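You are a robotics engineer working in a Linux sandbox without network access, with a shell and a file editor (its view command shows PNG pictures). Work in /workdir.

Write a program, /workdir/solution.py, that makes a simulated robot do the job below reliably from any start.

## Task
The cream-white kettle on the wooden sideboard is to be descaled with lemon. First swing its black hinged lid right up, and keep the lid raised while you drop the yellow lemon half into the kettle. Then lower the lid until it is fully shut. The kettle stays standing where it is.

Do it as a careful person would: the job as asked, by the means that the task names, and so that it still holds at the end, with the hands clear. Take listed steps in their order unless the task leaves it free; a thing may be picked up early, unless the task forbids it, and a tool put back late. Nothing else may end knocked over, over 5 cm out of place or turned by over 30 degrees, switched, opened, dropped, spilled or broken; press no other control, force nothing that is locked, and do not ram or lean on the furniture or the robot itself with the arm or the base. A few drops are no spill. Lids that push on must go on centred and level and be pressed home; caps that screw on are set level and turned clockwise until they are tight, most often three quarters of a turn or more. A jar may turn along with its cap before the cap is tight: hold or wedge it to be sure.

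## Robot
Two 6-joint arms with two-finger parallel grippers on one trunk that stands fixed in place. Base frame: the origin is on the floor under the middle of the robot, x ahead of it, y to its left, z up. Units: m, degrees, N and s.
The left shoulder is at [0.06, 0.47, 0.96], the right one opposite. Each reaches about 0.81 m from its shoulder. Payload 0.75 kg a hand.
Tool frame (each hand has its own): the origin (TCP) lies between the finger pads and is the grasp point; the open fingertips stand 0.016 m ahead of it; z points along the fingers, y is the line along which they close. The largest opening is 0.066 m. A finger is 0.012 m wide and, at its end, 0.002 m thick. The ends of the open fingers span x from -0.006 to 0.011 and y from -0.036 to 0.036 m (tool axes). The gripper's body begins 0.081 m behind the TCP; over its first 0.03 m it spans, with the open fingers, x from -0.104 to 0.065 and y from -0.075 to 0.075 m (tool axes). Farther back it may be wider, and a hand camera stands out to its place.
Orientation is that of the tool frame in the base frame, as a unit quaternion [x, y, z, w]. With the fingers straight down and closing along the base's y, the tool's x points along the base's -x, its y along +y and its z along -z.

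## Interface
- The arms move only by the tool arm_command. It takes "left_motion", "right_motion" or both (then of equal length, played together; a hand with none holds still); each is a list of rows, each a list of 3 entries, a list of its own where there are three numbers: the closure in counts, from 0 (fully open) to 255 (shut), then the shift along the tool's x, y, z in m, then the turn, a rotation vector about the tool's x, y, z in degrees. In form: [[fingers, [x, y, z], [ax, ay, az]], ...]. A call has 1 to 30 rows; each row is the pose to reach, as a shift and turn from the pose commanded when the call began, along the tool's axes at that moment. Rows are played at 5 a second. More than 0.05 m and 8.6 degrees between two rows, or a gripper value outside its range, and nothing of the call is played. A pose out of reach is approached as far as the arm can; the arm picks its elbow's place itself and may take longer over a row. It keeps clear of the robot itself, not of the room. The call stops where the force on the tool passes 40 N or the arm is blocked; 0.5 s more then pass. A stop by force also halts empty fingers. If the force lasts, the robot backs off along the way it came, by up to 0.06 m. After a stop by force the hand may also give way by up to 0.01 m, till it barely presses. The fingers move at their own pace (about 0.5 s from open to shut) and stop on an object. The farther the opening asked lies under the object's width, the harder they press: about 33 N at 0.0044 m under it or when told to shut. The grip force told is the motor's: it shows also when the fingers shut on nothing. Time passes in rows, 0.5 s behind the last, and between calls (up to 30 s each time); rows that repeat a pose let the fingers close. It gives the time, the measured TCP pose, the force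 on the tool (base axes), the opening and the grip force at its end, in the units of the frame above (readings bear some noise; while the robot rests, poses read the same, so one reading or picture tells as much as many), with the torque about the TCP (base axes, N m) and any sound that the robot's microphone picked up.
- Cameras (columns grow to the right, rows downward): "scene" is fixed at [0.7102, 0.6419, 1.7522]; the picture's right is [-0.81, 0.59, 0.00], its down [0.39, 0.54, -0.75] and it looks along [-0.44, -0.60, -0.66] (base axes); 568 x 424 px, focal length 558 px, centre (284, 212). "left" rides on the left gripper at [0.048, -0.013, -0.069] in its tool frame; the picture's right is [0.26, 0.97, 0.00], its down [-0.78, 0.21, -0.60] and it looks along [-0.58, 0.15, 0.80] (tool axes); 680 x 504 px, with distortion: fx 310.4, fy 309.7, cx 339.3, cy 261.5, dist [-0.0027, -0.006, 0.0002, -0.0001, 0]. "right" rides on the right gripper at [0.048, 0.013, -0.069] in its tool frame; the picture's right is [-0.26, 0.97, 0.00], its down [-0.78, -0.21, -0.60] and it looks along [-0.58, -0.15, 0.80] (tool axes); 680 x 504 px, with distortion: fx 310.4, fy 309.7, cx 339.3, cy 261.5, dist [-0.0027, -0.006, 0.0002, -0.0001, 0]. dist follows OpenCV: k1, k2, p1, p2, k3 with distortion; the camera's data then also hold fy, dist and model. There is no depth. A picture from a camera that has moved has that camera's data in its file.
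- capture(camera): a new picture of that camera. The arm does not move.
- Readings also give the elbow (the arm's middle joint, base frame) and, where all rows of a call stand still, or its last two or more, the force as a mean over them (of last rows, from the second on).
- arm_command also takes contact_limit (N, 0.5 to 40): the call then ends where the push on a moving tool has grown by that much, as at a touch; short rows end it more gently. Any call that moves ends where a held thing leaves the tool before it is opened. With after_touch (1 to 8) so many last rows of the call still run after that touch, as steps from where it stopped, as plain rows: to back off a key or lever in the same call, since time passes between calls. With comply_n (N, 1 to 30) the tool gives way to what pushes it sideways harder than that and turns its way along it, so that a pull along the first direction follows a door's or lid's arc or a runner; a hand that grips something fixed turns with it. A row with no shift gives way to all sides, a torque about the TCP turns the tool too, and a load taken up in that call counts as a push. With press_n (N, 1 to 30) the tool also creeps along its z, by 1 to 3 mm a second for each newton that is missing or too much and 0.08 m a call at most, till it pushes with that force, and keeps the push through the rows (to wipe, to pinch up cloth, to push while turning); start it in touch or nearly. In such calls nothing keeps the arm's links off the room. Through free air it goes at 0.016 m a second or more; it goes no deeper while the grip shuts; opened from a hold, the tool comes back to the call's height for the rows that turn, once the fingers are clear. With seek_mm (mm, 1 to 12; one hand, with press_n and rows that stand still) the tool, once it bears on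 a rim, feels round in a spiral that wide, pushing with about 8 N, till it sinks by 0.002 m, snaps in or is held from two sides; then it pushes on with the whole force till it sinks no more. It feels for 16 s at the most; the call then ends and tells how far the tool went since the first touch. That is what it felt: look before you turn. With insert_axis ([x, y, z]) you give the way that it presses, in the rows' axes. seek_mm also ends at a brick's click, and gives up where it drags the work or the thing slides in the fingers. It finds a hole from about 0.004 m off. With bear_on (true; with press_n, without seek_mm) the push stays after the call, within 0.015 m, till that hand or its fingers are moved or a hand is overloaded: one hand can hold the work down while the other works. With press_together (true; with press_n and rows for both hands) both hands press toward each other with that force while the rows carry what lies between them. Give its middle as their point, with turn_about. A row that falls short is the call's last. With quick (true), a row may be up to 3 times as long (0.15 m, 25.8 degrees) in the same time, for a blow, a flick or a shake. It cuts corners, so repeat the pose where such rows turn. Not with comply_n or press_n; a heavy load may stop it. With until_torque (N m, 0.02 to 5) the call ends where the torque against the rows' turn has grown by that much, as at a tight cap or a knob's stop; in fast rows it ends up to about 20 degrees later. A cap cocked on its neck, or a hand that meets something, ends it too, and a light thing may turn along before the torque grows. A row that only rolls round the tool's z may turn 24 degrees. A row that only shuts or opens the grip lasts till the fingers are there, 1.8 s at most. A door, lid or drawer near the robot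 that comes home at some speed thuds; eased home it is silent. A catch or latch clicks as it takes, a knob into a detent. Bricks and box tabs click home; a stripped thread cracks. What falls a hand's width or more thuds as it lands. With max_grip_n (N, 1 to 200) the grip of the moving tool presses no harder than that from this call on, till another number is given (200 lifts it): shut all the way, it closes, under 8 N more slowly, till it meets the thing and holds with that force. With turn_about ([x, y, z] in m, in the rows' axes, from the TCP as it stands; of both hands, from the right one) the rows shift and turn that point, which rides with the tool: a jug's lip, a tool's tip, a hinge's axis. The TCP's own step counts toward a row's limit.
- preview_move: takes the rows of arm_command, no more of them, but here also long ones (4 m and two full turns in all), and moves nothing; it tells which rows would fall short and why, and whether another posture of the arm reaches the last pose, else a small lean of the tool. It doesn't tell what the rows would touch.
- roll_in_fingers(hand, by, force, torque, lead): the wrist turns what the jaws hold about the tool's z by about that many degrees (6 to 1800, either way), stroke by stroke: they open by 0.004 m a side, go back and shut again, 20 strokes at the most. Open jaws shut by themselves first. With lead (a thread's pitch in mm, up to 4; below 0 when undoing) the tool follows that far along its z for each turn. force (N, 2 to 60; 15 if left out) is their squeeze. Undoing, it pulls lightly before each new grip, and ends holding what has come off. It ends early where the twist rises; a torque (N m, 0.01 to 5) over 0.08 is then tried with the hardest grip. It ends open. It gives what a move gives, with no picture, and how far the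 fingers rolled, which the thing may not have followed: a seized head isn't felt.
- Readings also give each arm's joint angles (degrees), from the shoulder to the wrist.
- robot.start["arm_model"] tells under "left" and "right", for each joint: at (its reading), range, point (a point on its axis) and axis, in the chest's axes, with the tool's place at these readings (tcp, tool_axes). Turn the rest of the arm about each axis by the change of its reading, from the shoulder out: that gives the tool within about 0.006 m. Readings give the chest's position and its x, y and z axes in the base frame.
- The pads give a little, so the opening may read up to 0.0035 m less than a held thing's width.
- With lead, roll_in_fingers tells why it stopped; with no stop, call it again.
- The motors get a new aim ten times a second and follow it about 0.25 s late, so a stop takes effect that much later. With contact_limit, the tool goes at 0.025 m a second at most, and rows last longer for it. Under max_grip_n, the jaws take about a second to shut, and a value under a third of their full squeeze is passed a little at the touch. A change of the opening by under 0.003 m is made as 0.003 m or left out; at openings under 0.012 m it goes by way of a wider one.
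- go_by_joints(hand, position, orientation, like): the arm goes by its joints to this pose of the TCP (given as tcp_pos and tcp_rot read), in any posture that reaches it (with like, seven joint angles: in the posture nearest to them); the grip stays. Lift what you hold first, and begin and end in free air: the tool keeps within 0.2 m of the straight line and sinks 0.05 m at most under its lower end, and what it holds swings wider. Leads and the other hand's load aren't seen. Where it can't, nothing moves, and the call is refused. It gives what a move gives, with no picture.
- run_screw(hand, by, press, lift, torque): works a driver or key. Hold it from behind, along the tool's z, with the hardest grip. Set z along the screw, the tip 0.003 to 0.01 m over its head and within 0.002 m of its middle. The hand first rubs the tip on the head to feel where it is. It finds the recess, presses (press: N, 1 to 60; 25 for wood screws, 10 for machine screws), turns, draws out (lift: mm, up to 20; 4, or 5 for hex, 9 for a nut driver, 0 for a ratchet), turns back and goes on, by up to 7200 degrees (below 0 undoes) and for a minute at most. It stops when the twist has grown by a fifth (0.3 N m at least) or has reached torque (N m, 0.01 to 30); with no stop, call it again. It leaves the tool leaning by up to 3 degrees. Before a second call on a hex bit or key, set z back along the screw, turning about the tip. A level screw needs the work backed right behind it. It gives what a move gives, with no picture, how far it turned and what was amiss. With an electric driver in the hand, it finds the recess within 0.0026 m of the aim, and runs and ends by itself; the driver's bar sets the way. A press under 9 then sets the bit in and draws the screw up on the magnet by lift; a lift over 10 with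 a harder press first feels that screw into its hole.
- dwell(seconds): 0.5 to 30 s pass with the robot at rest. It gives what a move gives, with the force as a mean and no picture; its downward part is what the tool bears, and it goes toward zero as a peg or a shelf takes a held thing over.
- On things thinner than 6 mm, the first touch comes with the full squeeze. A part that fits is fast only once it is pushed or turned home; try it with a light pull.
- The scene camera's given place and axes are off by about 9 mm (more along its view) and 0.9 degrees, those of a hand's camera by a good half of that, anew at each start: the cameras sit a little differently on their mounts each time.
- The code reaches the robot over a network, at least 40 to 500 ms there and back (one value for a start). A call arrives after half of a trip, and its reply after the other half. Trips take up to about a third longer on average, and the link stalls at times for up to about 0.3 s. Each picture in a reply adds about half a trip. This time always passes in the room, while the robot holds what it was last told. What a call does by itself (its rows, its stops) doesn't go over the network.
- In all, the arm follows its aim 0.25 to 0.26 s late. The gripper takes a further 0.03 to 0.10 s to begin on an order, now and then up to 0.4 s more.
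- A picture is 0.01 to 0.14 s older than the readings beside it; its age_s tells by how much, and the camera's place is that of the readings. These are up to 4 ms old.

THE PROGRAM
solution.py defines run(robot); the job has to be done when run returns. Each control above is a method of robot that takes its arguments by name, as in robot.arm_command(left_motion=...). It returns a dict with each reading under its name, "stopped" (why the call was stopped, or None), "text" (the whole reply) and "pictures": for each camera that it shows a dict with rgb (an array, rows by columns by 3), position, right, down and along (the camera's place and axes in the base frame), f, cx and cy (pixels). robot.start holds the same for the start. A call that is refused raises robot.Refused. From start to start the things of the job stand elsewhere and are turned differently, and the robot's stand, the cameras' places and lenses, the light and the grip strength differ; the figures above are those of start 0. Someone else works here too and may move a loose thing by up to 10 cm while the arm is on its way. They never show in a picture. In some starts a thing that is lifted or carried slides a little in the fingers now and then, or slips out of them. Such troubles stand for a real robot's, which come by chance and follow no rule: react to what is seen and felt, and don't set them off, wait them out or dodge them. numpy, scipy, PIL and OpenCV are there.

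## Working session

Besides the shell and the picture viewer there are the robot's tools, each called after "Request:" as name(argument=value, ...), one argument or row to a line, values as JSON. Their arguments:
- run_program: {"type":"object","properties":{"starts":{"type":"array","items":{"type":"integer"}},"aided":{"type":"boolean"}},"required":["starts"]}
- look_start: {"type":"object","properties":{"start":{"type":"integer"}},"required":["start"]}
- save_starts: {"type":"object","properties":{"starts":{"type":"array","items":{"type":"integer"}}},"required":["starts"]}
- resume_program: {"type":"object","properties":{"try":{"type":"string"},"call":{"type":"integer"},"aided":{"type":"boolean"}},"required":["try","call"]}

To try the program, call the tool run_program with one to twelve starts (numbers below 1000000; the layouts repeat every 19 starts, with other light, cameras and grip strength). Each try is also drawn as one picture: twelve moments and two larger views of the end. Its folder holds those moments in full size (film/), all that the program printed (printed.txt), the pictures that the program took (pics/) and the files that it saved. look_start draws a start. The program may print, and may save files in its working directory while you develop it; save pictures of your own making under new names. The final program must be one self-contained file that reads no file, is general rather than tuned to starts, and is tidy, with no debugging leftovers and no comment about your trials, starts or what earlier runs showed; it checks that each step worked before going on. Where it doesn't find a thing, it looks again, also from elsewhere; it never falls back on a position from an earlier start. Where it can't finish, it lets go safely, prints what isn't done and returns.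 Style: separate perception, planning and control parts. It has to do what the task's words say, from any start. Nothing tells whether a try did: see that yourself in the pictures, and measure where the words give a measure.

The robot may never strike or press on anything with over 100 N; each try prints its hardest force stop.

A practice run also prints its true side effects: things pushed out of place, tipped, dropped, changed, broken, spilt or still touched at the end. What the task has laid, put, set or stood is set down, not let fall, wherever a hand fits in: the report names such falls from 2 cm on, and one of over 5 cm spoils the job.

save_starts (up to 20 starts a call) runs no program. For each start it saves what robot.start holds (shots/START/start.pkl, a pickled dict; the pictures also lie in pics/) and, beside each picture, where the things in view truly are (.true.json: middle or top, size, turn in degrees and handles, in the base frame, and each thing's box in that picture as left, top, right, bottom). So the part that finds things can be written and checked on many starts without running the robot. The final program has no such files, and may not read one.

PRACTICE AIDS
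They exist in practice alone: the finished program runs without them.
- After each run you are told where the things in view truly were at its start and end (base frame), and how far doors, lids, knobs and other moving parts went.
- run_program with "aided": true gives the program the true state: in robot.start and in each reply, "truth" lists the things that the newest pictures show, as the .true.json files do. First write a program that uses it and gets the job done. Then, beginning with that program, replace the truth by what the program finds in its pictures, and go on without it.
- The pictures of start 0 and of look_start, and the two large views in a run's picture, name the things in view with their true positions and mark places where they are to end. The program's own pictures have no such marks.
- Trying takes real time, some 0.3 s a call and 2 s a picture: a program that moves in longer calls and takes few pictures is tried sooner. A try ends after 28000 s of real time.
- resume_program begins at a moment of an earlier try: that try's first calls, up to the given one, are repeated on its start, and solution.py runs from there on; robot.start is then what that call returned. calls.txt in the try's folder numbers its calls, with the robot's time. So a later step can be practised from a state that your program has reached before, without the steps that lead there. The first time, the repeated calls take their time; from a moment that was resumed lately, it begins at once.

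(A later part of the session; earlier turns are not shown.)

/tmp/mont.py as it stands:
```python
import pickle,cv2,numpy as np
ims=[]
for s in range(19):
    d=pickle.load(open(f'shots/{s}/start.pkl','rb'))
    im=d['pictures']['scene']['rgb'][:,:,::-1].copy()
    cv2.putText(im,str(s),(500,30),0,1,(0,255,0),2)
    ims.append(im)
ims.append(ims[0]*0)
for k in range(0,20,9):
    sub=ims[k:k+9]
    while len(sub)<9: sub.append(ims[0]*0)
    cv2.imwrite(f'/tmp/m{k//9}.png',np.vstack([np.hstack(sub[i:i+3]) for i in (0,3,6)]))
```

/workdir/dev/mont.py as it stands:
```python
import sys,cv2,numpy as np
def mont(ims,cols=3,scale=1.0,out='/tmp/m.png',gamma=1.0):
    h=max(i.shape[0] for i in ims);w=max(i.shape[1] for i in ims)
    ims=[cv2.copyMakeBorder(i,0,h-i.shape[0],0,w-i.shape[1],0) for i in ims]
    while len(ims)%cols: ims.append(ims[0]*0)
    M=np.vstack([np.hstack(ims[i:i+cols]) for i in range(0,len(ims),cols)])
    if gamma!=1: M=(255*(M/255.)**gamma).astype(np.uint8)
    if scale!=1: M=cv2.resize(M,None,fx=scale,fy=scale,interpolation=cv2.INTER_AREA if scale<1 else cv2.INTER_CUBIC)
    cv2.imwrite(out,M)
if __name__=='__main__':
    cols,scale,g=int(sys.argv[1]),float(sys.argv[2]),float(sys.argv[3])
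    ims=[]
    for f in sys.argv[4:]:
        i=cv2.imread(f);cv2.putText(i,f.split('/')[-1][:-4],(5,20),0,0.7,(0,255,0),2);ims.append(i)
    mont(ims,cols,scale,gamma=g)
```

```bash
cd /workdir && grep -A8 FAULT runs/027_start307/notes.txt | cut -c1-400; ls runs/027_start307/pics | grep png | tail -32 | head -8; python3 - <<'E'
import glob,os
f=sorted(x for x in glob.glob('/workdir/runs/027_start307/pics/*.png') if not x.split('/')[-1].startswith('000'))
i=[k for k,x in enumerate(f) if 'scene' in x]
print([f[k] for k in i])
k=i[3]
os.system('python3 dev/mont.py 2 1.3 0.8 '+' '.join(f[k:k+4]))
E
```

```text
FAULT flip
truth [{'name': 'lemon half', 'centre': [0.346, 0.316, 0.915], 'size': [0.058, 0.058, 0.03], 'yaw': 147.0, 'tilt': 180, 'foot_top_z': [0.9, 0.93]}]
SETBACK the lemon is not in the fingers
lemons
lemons
lemons
lemons
SETBACK the lemon was not found
lemons
099_left.png
101_left.png
115_scene.png
122_scene.png
124_left.png
126_left.png
128_left.png
132_scene.png
['/workdir/runs/027_start307/pics/001_scene.png', '/workdir/runs/027_start307/pics/002_scene.png', '/workdir/runs/027_start307/pics/115_scene.png', '/workdir/runs/027_start307/pics/122_scene.png', '/workdir/runs/027_start307/pics/132_scene.png', '/workdir/runs/027_start307/pics/142_scene.png', '/workdir/runs/027_start307/pics/152_scene.png', '/workdir/runs/027_start307/pics/162_scene.png', '/workdir/runs/027_start307/pics/171_scene.png', '/workdir/runs/027_start307/pics/180_scene.png']
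```

View /tmp/m.png

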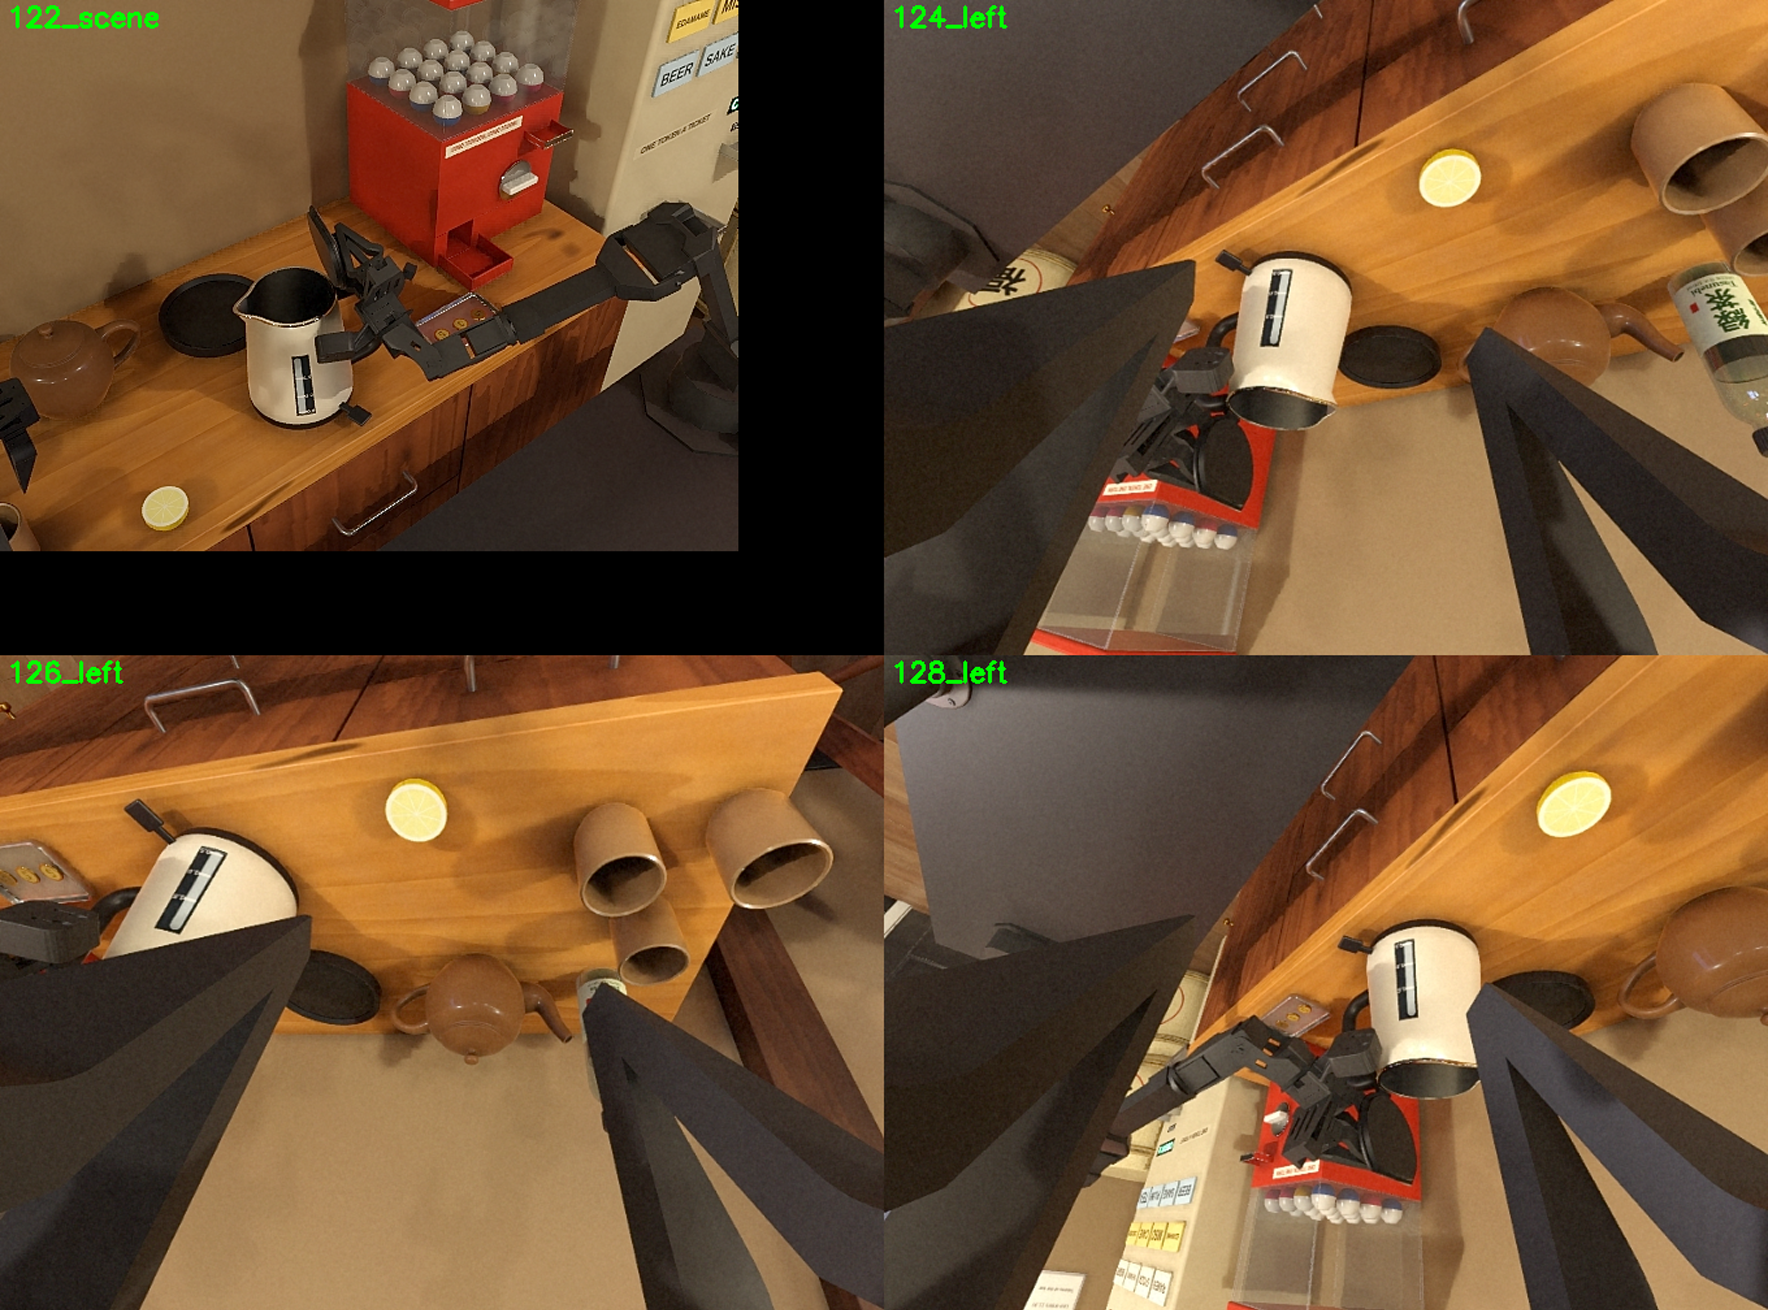

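```bash
cd /workdir; ls; cat build.sh; wc -l src/*.py; cat src/1_geometry.py src/2_perception.py
```

```text
__pycache__
build.sh
dev
pics
runs
shots
solution.py
src
src_v12
src_v13
start0
cd /workdir; cat src/[0-9]_*.py > solution.py; [ "$1" = dev ] && cat dev/wrap.py >> solution.py; python3 -m py_compile solution.py && wc -l solution.py
  171 src/1_geometry.py
  441 src/2_perception.py
  220 src/3_planning.py
  214 src/4_control.py
  506 src/5_task.py
 1552 total
"""Descale the kettle: one hand holds the lid up by its knob, the other drops the lemon half in.

Poses are 4 x 4 matrices, lengths metres, angles degrees. The kettle's frame stands on the
sideboard under the middle of the body, with x toward the hinge and the handle, and z up.
"""
from collections import namedtuple
from contextlib import suppress
from itertools import islice, product

import cv2
import numpy as np
from scipy.optimize import least_squares
from scipy.spatial.distance import cdist
from scipy.spatial.transform import Rotation

# ----------------------------------------------------------------------------------------------
# Geometry: the things, the hand and the arm
# ----------------------------------------------------------------------------------------------

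X, Y, Z = np.eye(3)

TOP_HEIGHT = 0.9
RIM_RADIUS, RIM_HEIGHT = 0.0564, 0.1945
LID_RADIUS, LID_HEIGHT, LID_FRONT = 0.0561, 0.199, -0.0398
HINGE = np.array([0.0625, 0.0, 0.199])
KNOB = np.array([-0.0111, 0.0, 0.2217])
SPOUT = np.array([-0.063, 0.0, 0.199])
LID_AJAR, LID_OPEN = 2.9, 82.0  # Ajar, the lid rests on its catch.
LEMON_RADIUS = 0.029

OPENING = 0.066
TIP_AHEAD = 0.016
UPPER_ARM, FOREARM, HAND_LENGTH, UPPER_ARM_BEND = 0.30585, 0.3, 0.1997, 11.227
SHOULDER = {"left": np.array([0.06, 0.47, 0.96]), "right": np.array([0.06, -0.47, 0.96])}
SENSE = {"left": -1.0, "right": 1.0}
JOINT_LOW = np.array([-175.0, -104.0, 2.0, -175.0, -105.0, -175.0])
JOINT_HIGH = np.array([175.0, 70.0, 178.0, 175.0, 126.0, 175.0])


def unit(v):
    return v / np.maximum(np.linalg.norm(v, axis=-1, keepdims=True), 1e-12)


def dot(a, b):
    return (a * b).sum(-1)


def ring(degrees):
    """Level unit vectors at these bearings."""
    a = np.radians(degrees)
    return np.stack([np.cos(a), np.sin(a), 0 * a], -1)


def bearing(v):
    return np.degrees(np.arctan2(v[1], v[0]))


def wrap(degrees):
    return (degrees + 180) % 360 - 180


def turn(vector):
    """The rotation matrix of a rotation vector."""
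    return cv2.Rodrigues(np.radians(np.asarray(vector, float)))[0]


def turn_of(matrix):
    return Rotation.from_matrix(matrix[:3, :3]).as_rotvec(degrees=True)


def pose(axes=np.eye(3), place=(0, 0, 0)):
    result = np.eye(4)
    result[:3, :3], result[:3, 3] = axes, place
    return result


def inverse(a):
    return pose(a[:3, :3].T, -a[:3, :3].T @ a[:3, 3])


def carry(a, points):
    return points @ a[:3, :3].T + a[:3, 3]


def shifted(a, shift):
    return pose(a[:3, :3], a[:3, 3] + shift)


def turned_about(point, vector):
    axes = turn(vector)
    return pose(axes, point - axes @ point)


def between(a, b, share):
    axes = a[:3, :3] @ turn(share * turn_of(inverse(a) @ b))
    return pose(axes, a[:3, 3] + share * (b[:3, 3] - a[:3, 3]))


def gap(a, b):
    """The distance and the angle between two poses."""
    return np.linalg.norm(a[:3, 3] - b[:3, 3]), np.linalg.norm(turn_of(inverse(a) @ b))


def pointing(heading, dip, roll=0.0):
    """Tool axes for fingers that point along a heading and dip; with no roll the camera is on top."""
    return turn(heading * Z) @ turn((90 + dip) * Y) @ turn((180 + roll) * Z)


def lid_swing(angle):
    return turned_about(HINGE, angle * Y)


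def body_radius(height):
    return np.minimum(0.0813 - 0.108 * height, 0.078)


def rim_curve(degrees):
    """Points of the rim, and how far each belongs to the spout."""
    spout = np.exp(-np.abs(wrap(degrees - 180) / 14.7) ** 1.5)[:, None]
    return ring(degrees) * (RIM_RADIUS + 0.0188 * spout) + (RIM_HEIGHT + 0.0036 * spout) * Z, spout[:, 0]


def handle_curve():
    far, top, bottom, bend = 0.1243, 0.1784, 0.0396, 0.0322
    arc = np.radians(np.linspace(10, 80, 5))
    x = np.r_[np.linspace(0.072, far - bend, 4), far - bend + bend * np.sin(arc), np.full(10, far),
              far - bend + bend * np.cos(arc), far - bend, 0.086]
    z = np.r_[np.full(4, top), top - bend + bend * np.cos(arc), np.linspace(top - bend, bottom + bend, 10),
              bottom + bend - bend * np.sin(arc), bottom, bottom]
    return np.stack([x, 0 * x, z], 1)


def tool_pose(side, joints):
    waist, shoulder, elbow, forearm_roll, wrist, roll = joints
    sense = SENSE[side]
    base = turn(sense * waist * Z)
    upper = base @ turn((shoulder + UPPER_ARM_BEND) * Y)
    lower = base @ turn((shoulder + elbow) * Y)
    hand = lower @ turn(sense * forearm_roll * Z) @ turn(wrist * Y) @ turn(sense * roll * Z)
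    return pose(hand, SHOULDER[side] + UPPER_ARM * upper[:, 2] + FOREARM * lower[:, 2] + HAND_LENGTH * hand[:, 2])


def wrist_place(tool):
    return tool[:3, 3] - HAND_LENGTH * tool[:3, 2]


def stretch(side, tool):
    return np.linalg.norm(wrist_place(tool) - SHOULDER[side])


def joints_for(side, tool, flipped=False):
    """The joint angles for a tool pose, elbow up, with the wrist bent one way or the other.

    A pose out of reach gives the nearly stretched arm that points at it.
    """
    to_wrist = wrist_place(tool) - SHOULDER[side]
    span = np.clip(np.linalg.norm(to_wrist), 0.05, UPPER_ARM + FOREARM - 0.002)
    bend = np.degrees(np.arccos((span ** 2 - UPPER_ARM ** 2 - FOREARM ** 2) / (2 * UPPER_ARM * FOREARM)))
    lift = np.degrees(np.arccos((span ** 2 + UPPER_ARM ** 2 - FOREARM ** 2) / (2 * UPPER_ARM * span)))
    lean = np.degrees(np.arctan2(np.hypot(*to_wrist[:2]), to_wrist[2])) - lift
    waist = bearing(to_wrist)
    hand = (turn(waist * Z) @ turn((lean + bend) * Y)).T @ tool[:3, :3]
    way = -1.0 if flipped else 1.0
    forearm_roll = bearing(way * hand[:2, 2])
    wrist = way * np.degrees(np.arccos(np.clip(hand[2, 2], -1, 1)))
    roll = bearing(way * hand[2, :2] * [-1, 1])
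    sense = SENSE[side]
    return np.array([sense * waist, lean - UPPER_ARM_BEND, bend + UPPER_ARM_BEND,
                     sense * forearm_roll, wrist, sense * roll])


# ----------------------------------------------------------------------------------------------
# Perception: outlines of known shapes are laid on the pictures' edges
# ----------------------------------------------------------------------------------------------

# The step in colour (red, green, blue) across an edge, from the thing outward.
DARK = (0.6, 0.3, 0.1)
CREAM = (-0.1, -0.3, -0.6)
YELLOW = (0.5, -1.3, 0.8)
FAINT = (0.0, 0.0, 0.0)

Outline = namedtuple("Outline", "points tangents outward step")
Fit = namedtuple("Fit", "camera support count")

# How far a guess may be off: the search's reach and its turns, then how loosely a fit is tied to its start.
Doubt = namedtuple("Doubt", "reach turns loose")
ANY_TURN = Doubt(0.04, range(0, 360, 10), (0.02, 3.0))
ROUGH = Doubt(0.04, (0, -6, 6), (0.02, 3.0))
CLOSE = Doubt(0.014, (0,), (0.01, 3.0))
SLIGHT = Doubt(0.008, (0,), (0.003, 2.0))


class Picture:
    """A picture with its lens, its camera's given pose and a mask of what the fingers leave free."""

    def __init__(self, data):
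        self.rgb = np.asarray(data["rgb"])[..., :3].astype(np.float32) / 255
        u, _, vt = np.linalg.svd(np.array([data["right"], data["down"], data["along"]], float).T)
        self.pose = pose(u @ vt, data["position"])
        self.focal = np.array([data["f"], data.get("fy", data["f"])], float)
        self.centre = np.array([data["cx"], data["cy"]], float)
        self.radial = np.asarray(data.get("dist", (0, 0)), float)[:2]
        self.tone = cv2.GaussianBlur(np.sqrt(self.rgb), (0, 0), 0.8)
        self.free = np.zeros(self.rgb.shape[:2], np.float32)
        self.free[4:-4, 4:-4] = 1

    def bulge(self, flat):
        r2 = np.minimum(dot(flat, flat), 3)[..., None]
        return 1 + self.radial[0] * r2 + self.radial[1] * r2 ** 2

    def project(self, camera, points):
        local = (points - camera[:3, 3]) @ camera[:3, :3]
        flat = local[..., :2] / np.maximum(local[..., 2:], 1e-3)
        return flat * self.bulge(flat) * self.focal + self.centre

    def ray(self, camera, pixel):
        flat = (np.asarray(pixel, float) - self.centre) / self.focal
        return camera[:3, :3] @ unit(np.r_[flat / self.bulge(flat), 1.0])

    def trace(self, camera, outline):
        """The outline's pixels and their outward normals."""
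        pixels = self.project(camera, outline.points)
        normals = unit(self.project(camera, outline.points + 1e-4 * outline.tangents) - pixels)[:, ::-1] * [1, -1]
        outward = self.project(camera, outline.points + 1e-4 * outline.outward) - pixels
        return pixels, normals * np.sign(dot(normals, outward))[:, None]

    def hide_fingers(self, mount, opening):
        for sign in (-1, 1):
            _, lower, upper = (self.project(mount, edge) for edge in finger_edges(opening, sign))
            ways = [unit(edge[-1] - edge[0]) for edge in (lower, upper)]
            corners = np.array([lower[0] + 2000 * ways[0], lower[0] - 6 * ways[0],
                                upper[0] - 6 * ways[1], upper[0] + 2000 * ways[1]]).astype(np.int32)
            cv2.fillPoly(self.free, [corners], 0)
            cv2.polylines(self.free, [corners], True, 0, 12)


def sample(image, pixels):
    pixels = np.clip(pixels, -10, 2000).astype(np.float32)
    shape = pixels.shape[:-1]
    pixels = pixels.reshape(-1, shape[-1], 2)
    values = cv2.remap(image, pixels[..., 0], pixels[..., 1], cv2.INTER_LINEAR, borderMode=cv2.BORDER_REPLICATE)
    return values.reshape(shape + image.shape[2:])


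def stroke(points, outward, step, keep=True):
    """A piece of outline along a run of points."""
    parts = (points, unit(np.gradient(points, axis=0)), np.broadcast_to(outward, points.shape),
             np.broadcast_to(step, points.shape))
    return Outline(*(part[np.broadcast_to(keep, len(points))] for part in parts))


def tube_stroke(line, radius, eye, toward, step, keep=True, inward=False):
    """The edge of a tube round a line as seen from the eye, on the side that `toward` names."""
    across = unit(np.cross(np.gradient(line, axis=0), eye - line))
    across *= np.sign(dot(across, toward))[:, None]
    return stroke(line + radius * across, -across if inward else across, step, keep)


def joined(strokes):
    return Outline(*(np.vstack(parts) for parts in zip(*strokes)))


def kept(outline, keep):
    return Outline(*(part[keep] for part in outline))


def moved(outline, by):
    axes = by[:3, :3].T
    return Outline(carry(by, outline.points), outline.tangents @ axes, outline.outward @ axes, outline.step)


def finger_edges(opening, sign):
    """A finger's tip, lower inner and upper outer edge, in the tool frame."""
    top = np.array([0.0088, opening / 2 - 0.0002, TIP_AHEAD])
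    bottom = top - 0.0097 * X
    back = np.linspace(0.003, 0.05, 24)[:, None]
    edges = (np.linspace(top, bottom, 8)[1:-1], bottom + back * [-0.351, 0.0945, -1],
             top + 0.002 * Y + 0.8 * back * [0.207, 0.414, -1])
    return [edge * [1, sign, 1] for edge in edges]


def finger_outline(_eye):
    return joined([stroke(edge, outward, DARK) for sign in (-1, 1)
                   for edge, outward in zip(finger_edges(OPENING, sign), (-sign * Y, -sign * Y, X + sign * Y))])


def unhidden(outline, eye):
    """The outline without what lies behind the kettle's body."""
    sight = outline.points[:, None] + unit(eye - outline.points)[:, None] * np.linspace(0.006, 0.25, 30)[:, None]
    inside = np.hypot(sight[..., 0], sight[..., 1]) < body_radius(sight[..., 2]) - 0.002
    return kept(outline, ~(inside & (sight[..., 2] < RIM_HEIGHT)).any(1))


def body_outline(eye, lid_shut=False):
    """The kettle without its lid: sides, foot, rim, handle and water gauge."""
    heights = np.linspace(0.035, 0.185, 24)
    radii = body_radius(heights)
    grazing = (radii - 0.108 * (eye[2] - heights)) / np.hypot(*eye[:2])
    strokes = []
    for sign in (-1, 1):
        out = ring(bearing(eye) + sign * np.degrees(np.arccos(np.clip(grazing, -1, 1))))
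        keep = (np.abs(grazing) < 0.95) & ((heights < 0.14) | (out[:, 0] > -0.5))
        strokes.append(stroke(out * radii[:, None] + heights[:, None] * Z, out, CREAM, keep))

    bearings = np.arange(-177.0, 180, 6)
    foot = 0.078 * ring(bearings) + 0.0162 * Z
    beside_switch = np.abs(bearings + 60) > 15
    strokes.append(stroke(foot, -Z, CREAM, (dot(ring(bearings), unit(eye - foot)) > 0.15) & beside_switch))

    bearings = np.arange(2.0, 360, 4)
    rim, spout = rim_curve(bearings)
    out = np.cross(unit(np.gradient(rim, axis=0)), Z)
    facing, beside_hinge = dot(out, unit(eye - rim)), np.abs(wrap(bearings)) > 21
    near = (facing > 0.15) & beside_hinge & (spout < 0.7)
    far = ((facing < -0.1) | (spout > 0.7)) & beside_hinge & (spout > (0.1 if lid_shut else -1))
    strokes += [tube_stroke(rim, 0.002, eye, out, CREAM, near, inward=True),
                tube_stroke(rim, 0.002, eye, out, DARK, far)]

    handle = handle_curve()
    across = np.cross(unit(np.gradient(handle, axis=0)), unit(eye - handle))
    strokes += [tube_stroke(handle, 0.0108, eye, sign * across, DARK, dot(across, across) > 0.3) for sign in (-1, 1)]

    out = ring(-102.2)
    along = np.cross(Z, out)
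    if dot(out, unit(eye - 0.07 * out - 0.09 * Z)) > 0.25:
        def gauge(sideways, height):
            return np.outer(body_radius(height) - 0.0009, out) + np.outer(sideways, along) + np.outer(height, Z)
        for sign, end in ((-1, 0.0333), (1, 0.1441)):
            strokes += [stroke(gauge(np.full(10, sign * 0.0123), np.linspace(0.042, 0.135, 10)), sign * along, DARK),
                        stroke(gauge(np.linspace(-0.007, 0.007, 3), np.full(3, end)), sign * Z, DARK)]
    return unhidden(joined(strokes), eye)


def lid_outline(eye, angle):
    """A lid that is shut or nearly so: its far edge, its straight front edge and the knob."""
    swing = lid_swing(angle)
    local = carry(inverse(swing), eye)
    out = ring(np.arange(-129.0, 130, 6))
    edge = LID_RADIUS * out + [0.0009, 0, LID_HEIGHT]
    front = np.linspace([LID_FRONT, -0.035, LID_HEIGHT], [LID_FRONT, 0.035, LID_HEIGHT], 12)
    strokes = [tube_stroke(edge, 0.002, local, out, DARK, (out[:, 0] < 0.93) & (dot(out, local - edge) < 0)),
               tube_stroke(front, 0.002, local, -X, FAINT)]
    if local[2] > LID_HEIGHT:
        sideways = unit(np.cross(local - KNOB, Z))
        bearings = np.arange(-54.0, 235, 12)
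        out = ring(bearings)[:, :2] @ [sideways, np.cross(sideways, unit(local - KNOB))]
        level = out * [1, 1, 0]
        cap = KNOB + 0.0067 * level / np.sqrt(dot(level, level) + 0.003)[:, None] + 0.005 * out
        strokes.append(stroke(cap, out, FAINT))
    return moved(joined(strokes), swing)


def covered_outline(eye):
    """What is seen of the kettle's body while the lid is down."""
    return body_outline(eye, lid_shut=True)


def shut_outline(eye, angle=0.0):
    return joined([covered_outline(eye), lid_outline(eye, angle)])


def ajar_outline(eye):
    return shut_outline(eye, LID_AJAR)


def lemon_outline(eye, up=Z):
    """The lemon half about the middle of its cut face, with its dome toward `up`."""
    distance = np.linalg.norm(eye)
    sight = eye / distance
    circle = ring(np.arange(0.0, 360, 6))[:, :2]

    def round_about(axis):
        first = unit(np.cross(axis, [0.48, 0.6, 0.64]))
        return circle @ [first, np.cross(axis, first)]

    share = LEMON_RADIUS / distance
    dome = np.sqrt(1 - share ** 2) * round_about(sight) + share * sight
    cut = round_about(up)
    on_outline = (dot(cut, eye) > LEMON_RADIUS) == (dot(up, eye) > 0)
    return joined([stroke(LEMON_RADIUS * dome, dome, YELLOW, dot(dome, up) > 0),
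                   stroke(LEMON_RADIUS * cut, cut, YELLOW, on_outline)])


def nearest_edges(picture, pixels, normals, step, reach):
    """For each pixel the offset of the best edge along its normal, and that edge's weight (0 to 1)."""
    offsets = np.arange(-reach - 1, reach + 1.01, 0.5)
    lines = pixels[:, None] + normals[:, None] * offsets[:, None]
    beside = normals[:, None, ::-1] * [1, -1]
    tones = sum(sample(picture.tone, lines + k * beside) for k in (-1, 0, 1)) / 3
    change, offsets = tones[:, 4:] - tones[:, :-4], offsets[2:-2]
    strength = np.where(step.any(1)[:, None], dot(change, step[:, None]), 2 * np.linalg.norm(change, axis=-1))
    best = np.clip((strength * np.exp(-0.6 * (offsets / reach) ** 2)).argmax(1), 1, len(offsets) - 2)
    before, peak, after = (strength[np.arange(len(best)), best + k] for k in (-1, 0, 1))
    fraction = np.clip(0.5 * (before - after) / np.minimum(before - 2 * peak + after, -1e-6), -1, 1)
    return offsets[best] + 0.5 * fraction, np.clip((peak - 0.02) / 0.06, 0, 1)


def edge_scores(picture, camera, outline, shifts, blurred, width, full=0.1):
    """How well the outline lies on edges of the blurred picture, for each shift of the camera."""
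    outline = kept(outline, outline.step.any(1))
    _, normals = picture.trace(camera, outline)
    pixels = picture.project(camera, outline.points - shifts[:, None])
    change = sample(blurred, pixels + width * normals) - sample(blurred, pixels - width * normals)
    return (np.tanh(dot(change, outline.step) / full) * sample(picture.free, pixels)).mean(1)


def grid(*axes):
    return np.stack(np.meshgrid(*axes), -1).reshape(-1, len(axes))


def search_outline(picture, camera, shape, middle, sideways, depth, steps=25, full=0.1):
    """Shift the camera across and along its line of sight to where the shape fits best."""
    sight = middle - camera[:3, 3]
    first = unit(np.cross(sight, camera[:3, 1]))
    across = np.linspace(-sideways, sideways, steps)
    along = np.unique(np.linspace(-depth, depth, 9))
    shifts = grid(across, across, along) @ [first, unit(np.cross(sight, first)), unit(sight)]
    width = max(1.5, sideways / steps * picture.focal[0] / np.linalg.norm(sight))
    blurred = cv2.GaussianBlur(picture.tone, (0, 0), width)
    scores = edge_scores(picture, camera, shape(camera[:3, 3]), shifts, blurred, width, full)
    return shifted(camera, shifts[scores.argmax()])


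def fit_outline(picture, camera, shape, pivot, loose, reaches):
    """Refine the camera's pose in the shape's frame. `loose` is the doubt about its place and axes."""
    doubt = np.repeat(loose, 3)
    change = np.zeros(6)

    def varied(by):
        return shifted(turned_about(pivot, (by * doubt)[3:]) @ camera, (by * doubt)[:3])

    def matches(reach):
        outline = shape(varied(change)[:3, 3])
        outline = kept(outline, sample(picture.free, picture.project(varied(change), outline.points)) > 0.5)
        if len(outline.points) < 10:
            return None
        pixels, normals = picture.trace(varied(change), outline)
        return (outline.points, pixels, normals) + nearest_edges(picture, pixels, normals, outline.step, reach)

    for reach in reaches:
        found = matches(reach)
        if found is None:
            return Fit(camera, 0.0, 0)
        points, pixels, normals, offsets, weights = found

        def misfit(by):
            miss = dot(picture.project(varied(by), points) - pixels, normals) - offsets
            return np.r_[0.6 * weights * np.sign(miss) * np.sqrt(np.log1p((miss / max(0.7, reach / 6)) ** 2)), by]

        change = least_squares(misfit, change + 1e-3, max_nfev=15).x
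    found = matches(4)
    if found is None:
        return Fit(camera, 0.0, 0)
    on_edge = (np.abs(found[3]) < 1.5) & (found[4] > 0.3)
    return Fit(varied(change), on_edge.mean(), on_edge.sum())


def merit(fit):
    """Outline points that lie on an edge count for a fit, the others against it."""
    return fit.count * (1.7 - 0.7 / max(fit.support, 0.01))


def find_mount(views, given):
    """The hand camera's true pose in the tool frame, from the open fingers in some of its pictures.

    The brightest of each pixel is taken, so that the dark fingers stand out all round.
    """
    picture = Picture(views[0])
    picture.tone = np.max([Picture(view).tone for view in views], axis=0)
    tips = TIP_AHEAD * Z

    def contrast(mount):
        return edge_scores(picture, mount, finger_outline(None), np.zeros((1, 3)), picture.tone, 2.0, full=0.3)[0]

    mounts = []
    for nearer in np.linspace(-0.015, 0.015, 11):
        start = shifted(given, nearer * unit(tips - given[:3, 3]))
        start = search_outline(picture, start, finger_outline, tips, 0.016, 0.0, steps=33, full=0.3)
        mounts.append(fit_outline(picture, start, finger_outline, start[:3, 3], (0.005, 0.5), (8, 5, 3, 2)).camera)
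    return max(mounts, key=contrast)


def find_kettle(picture, viewpoint):
    """The pose of the shut kettle anywhere on the sideboard, and the share of its outline seen."""
    def best_near(place, yaw, spread, steps, width, blurred):
        kettle = pose(turn(yaw * Z), place)
        camera = inverse(kettle) @ viewpoint
        shifts = grid(*[np.linspace(-spread, spread, steps)] * 2, [0.0])
        scores = edge_scores(picture, camera, shut_outline(camera[:3, 3]), -shifts @ kettle[:3, :3], blurred, width)
        return scores.max(), tuple(place + shifts[scores.argmax()])

    coarse, fine = (cv2.GaussianBlur(picture.tone, (0, 0), width) for width in (3.0, 1.2))
    blocks = grid(np.arange(0.27, 0.76, 0.12), np.arange(-0.42, 0.43, 0.12), [TOP_HEIGHT])
    rough = sorted(max(best_near(block, yaw, 0.055, 12, 3.0, coarse) for yaw in range(0, 360, 45)) for block in blocks)
    fits = []
    for yaw in range(0, 360, 10):
        _, place = max(best_near(np.array(place), yaw, 0.02, 11, 1.5, fine) for _, place in rough[-2:])
        camera = inverse(pose(turn(yaw * Z), place)) @ viewpoint
        fits.append(fit_outline(picture, camera, shut_outline, 0.1 * Z, (0.02, 3.0), (5, 3, 3, 2)))
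    fit = max(fits, key=merit)
    seen = viewpoint @ inverse(fit.camera)
    place = on_level(viewpoint[:3, 3], carry(seen, 0.1 * Z) - viewpoint[:3, 3], TOP_HEIGHT + 0.1)
    place = (place + carry(seen, 0.1 * Z)) / 2
    return pose(turn(bearing(seen[:, 0]) * Z), [*place[:2], TOP_HEIGHT]), fit.support if fit.count > 80 else 0.0


def on_level(eye, ray, height):
    return eye + ray * (height - eye[2]) / min(ray[2], -1e-6)


def fit_kettle(picture, camera, shape, doubt):
    """A hand camera's pose in the kettle's frame. Of fits that are about as good, the nearest to the guess wins."""
    def worth(fit):
        distance, angle = gap(fit.camera, camera)
        return merit(fit) - min(25, angle + 10 * distance / doubt.reach)

    middle = 0.17 * Z
    starts = [search_outline(picture, pose(turn(yaw * Z)) @ camera, shape, middle, doubt.reach, doubt.reach / 2)
              for yaw in doubt.turns]
    return max((fit_outline(picture, start, shape, middle, doubt.loose, (14, 10, 6, 4, 3, 3))
                for start in [camera] + starts), key=worth)


def lid_gap(picture, camera):
    """The angle of a lid that is shut or nearly so, measured against the body alone."""
    camera = fit_outline(picture, camera, covered_outline, 0.17 * Z, (0.02, 3.0), (6, 4, 3)).camera

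    def on_edges(angle):
        outline = lid_outline(camera[:3, 3], angle)
        pixels, normals = picture.trace(camera, outline)
        offsets, weights = nearest_edges(picture, pixels, normals, outline.step, 3)
        return np.mean(sample(picture.free, pixels) * weights * np.exp(-(offsets / 1.5) ** 2))

    return max(np.arange(-3.0, 10, 0.25), key=on_edges)


def yellow_mask(picture):
    hue, saturation, value = cv2.split(cv2.cvtColor(cv2.GaussianBlur(picture.rgb, (0, 0), 1.0), cv2.COLOR_RGB2HSV))
    return ((hue > 35) & (hue < 68) & (saturation > 0.6) & (value > 0.15)).astype(np.uint8)


def lemon_places(picture, camera):
    """Where yellow, round patches of the lemon's size lie on the sideboard; the likeliest first."""
    mask = cv2.morphologyEx(yellow_mask(picture), cv2.MORPH_OPEN, np.ones((3, 3)))
    eye, found = camera[:3, 3], []
    for contour in cv2.findContours(mask, cv2.RETR_EXTERNAL, cv2.CHAIN_APPROX_SIMPLE)[0]:
        moments = cv2.moments(cv2.convexHull(contour))
        if moments["m00"] < 60:
            continue
        ray = picture.ray(camera, np.array([moments["m10"], moments["m01"]]) / moments["m00"])
        place = on_level(eye, ray, TOP_HEIGHT + 0.008)
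        radius = LEMON_RADIUS * picture.focal[0] / np.linalg.norm(place - eye)
        expected = np.pi * radius ** 2 * (1 - ray[2]) / 2 / dot(ray, camera[:3, 2]) ** 3
        size = moments["m00"] / expected
        solid = cv2.contourArea(contour) / moments["m00"]
        if 0.3 < size < 1.8 and solid > 0.6 and 0.2 < place[0] < 0.85 and abs(place[1]) < 0.75:
            found.append((abs(np.log(size)) + 1 - solid, (*place[:2], TOP_HEIGHT)))
    return [np.array(place) for _, place in sorted(found)]


def fit_lemon(picture, camera, place):
    """The point at which to pinch the lemon, whichever way up it lies, and the share of its outline seen."""
    found = []
    for up, height in ((Z, 0.0), (-Z, LEMON_RADIUS)):
        def shape(eye):
            return lemon_outline(eye, up)

        start = search_outline(picture, shifted(camera, -place - height * Z), shape, 0.01 * up, 0.015, 0.03, steps=15)
        fit = fit_outline(picture, start, shape, np.zeros(3), (0.02, 0.01), (10, 6, 4, 3))
        foot = camera[:3, 3] - fit.camera[:3, 3] - height * Z
        support = fit.support if fit.count >= 20 else 0.0
        found.append((support - 8 * abs(foot[2] - TOP_HEIGHT), support, foot + 0.6 * height * Z))
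    _, support, point = max(found, key=lambda f: f[0])
    return point, support


class ArmModel:
    """Ties an arm's joint readings to where its tool is in the room, from sightings of the kettle."""

    DOUBT = np.r_[0.015, 0.015, 0.003, 0.5, 0.5, 1.5, np.full(6, 2.0)]

    def __init__(self, side):
        self.side = side
        self.base, self.offsets, self.sightings = np.eye(4), np.zeros(6), []

    def tool(self, joints):
        return self.base @ tool_pose(self.side, joints + self.offsets)

    def joints(self, tool, flipped):
        return joints_for(self.side, inverse(self.base) @ tool, flipped) - self.offsets

    def spare_reach(self, tool):
        return UPPER_ARM + FOREARM - stretch(self.side, inverse(self.base) @ tool)

    def add_sighting(self, joints, tool, landmark):
        """Refit the model. It is made truest for the newest sightings, each at its landmark."""
        def adopt(scaled):
            values = scaled * self.DOUBT
            self.base, self.offsets = shifted(turned_about(landmark, values[3:6]), values[:3]), values[6:]

        def misfit(scaled):
            adopt(scaled)
            parts = [scaled]
            for age, (reading, seen, point) in enumerate(self.sightings):
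                error = self.tool(reading) @ inverse(seen)
                parts += [(carry(error, point) - point) / (0.0006 + 0.0007 * age), turn_of(error) / (0.7 + 0.2 * age)]
            return np.concatenate(parts)

        self.sightings.insert(0, (joints, tool, landmark))
        adopt(least_squares(misfit, np.full(12, 1e-3)).x)
```

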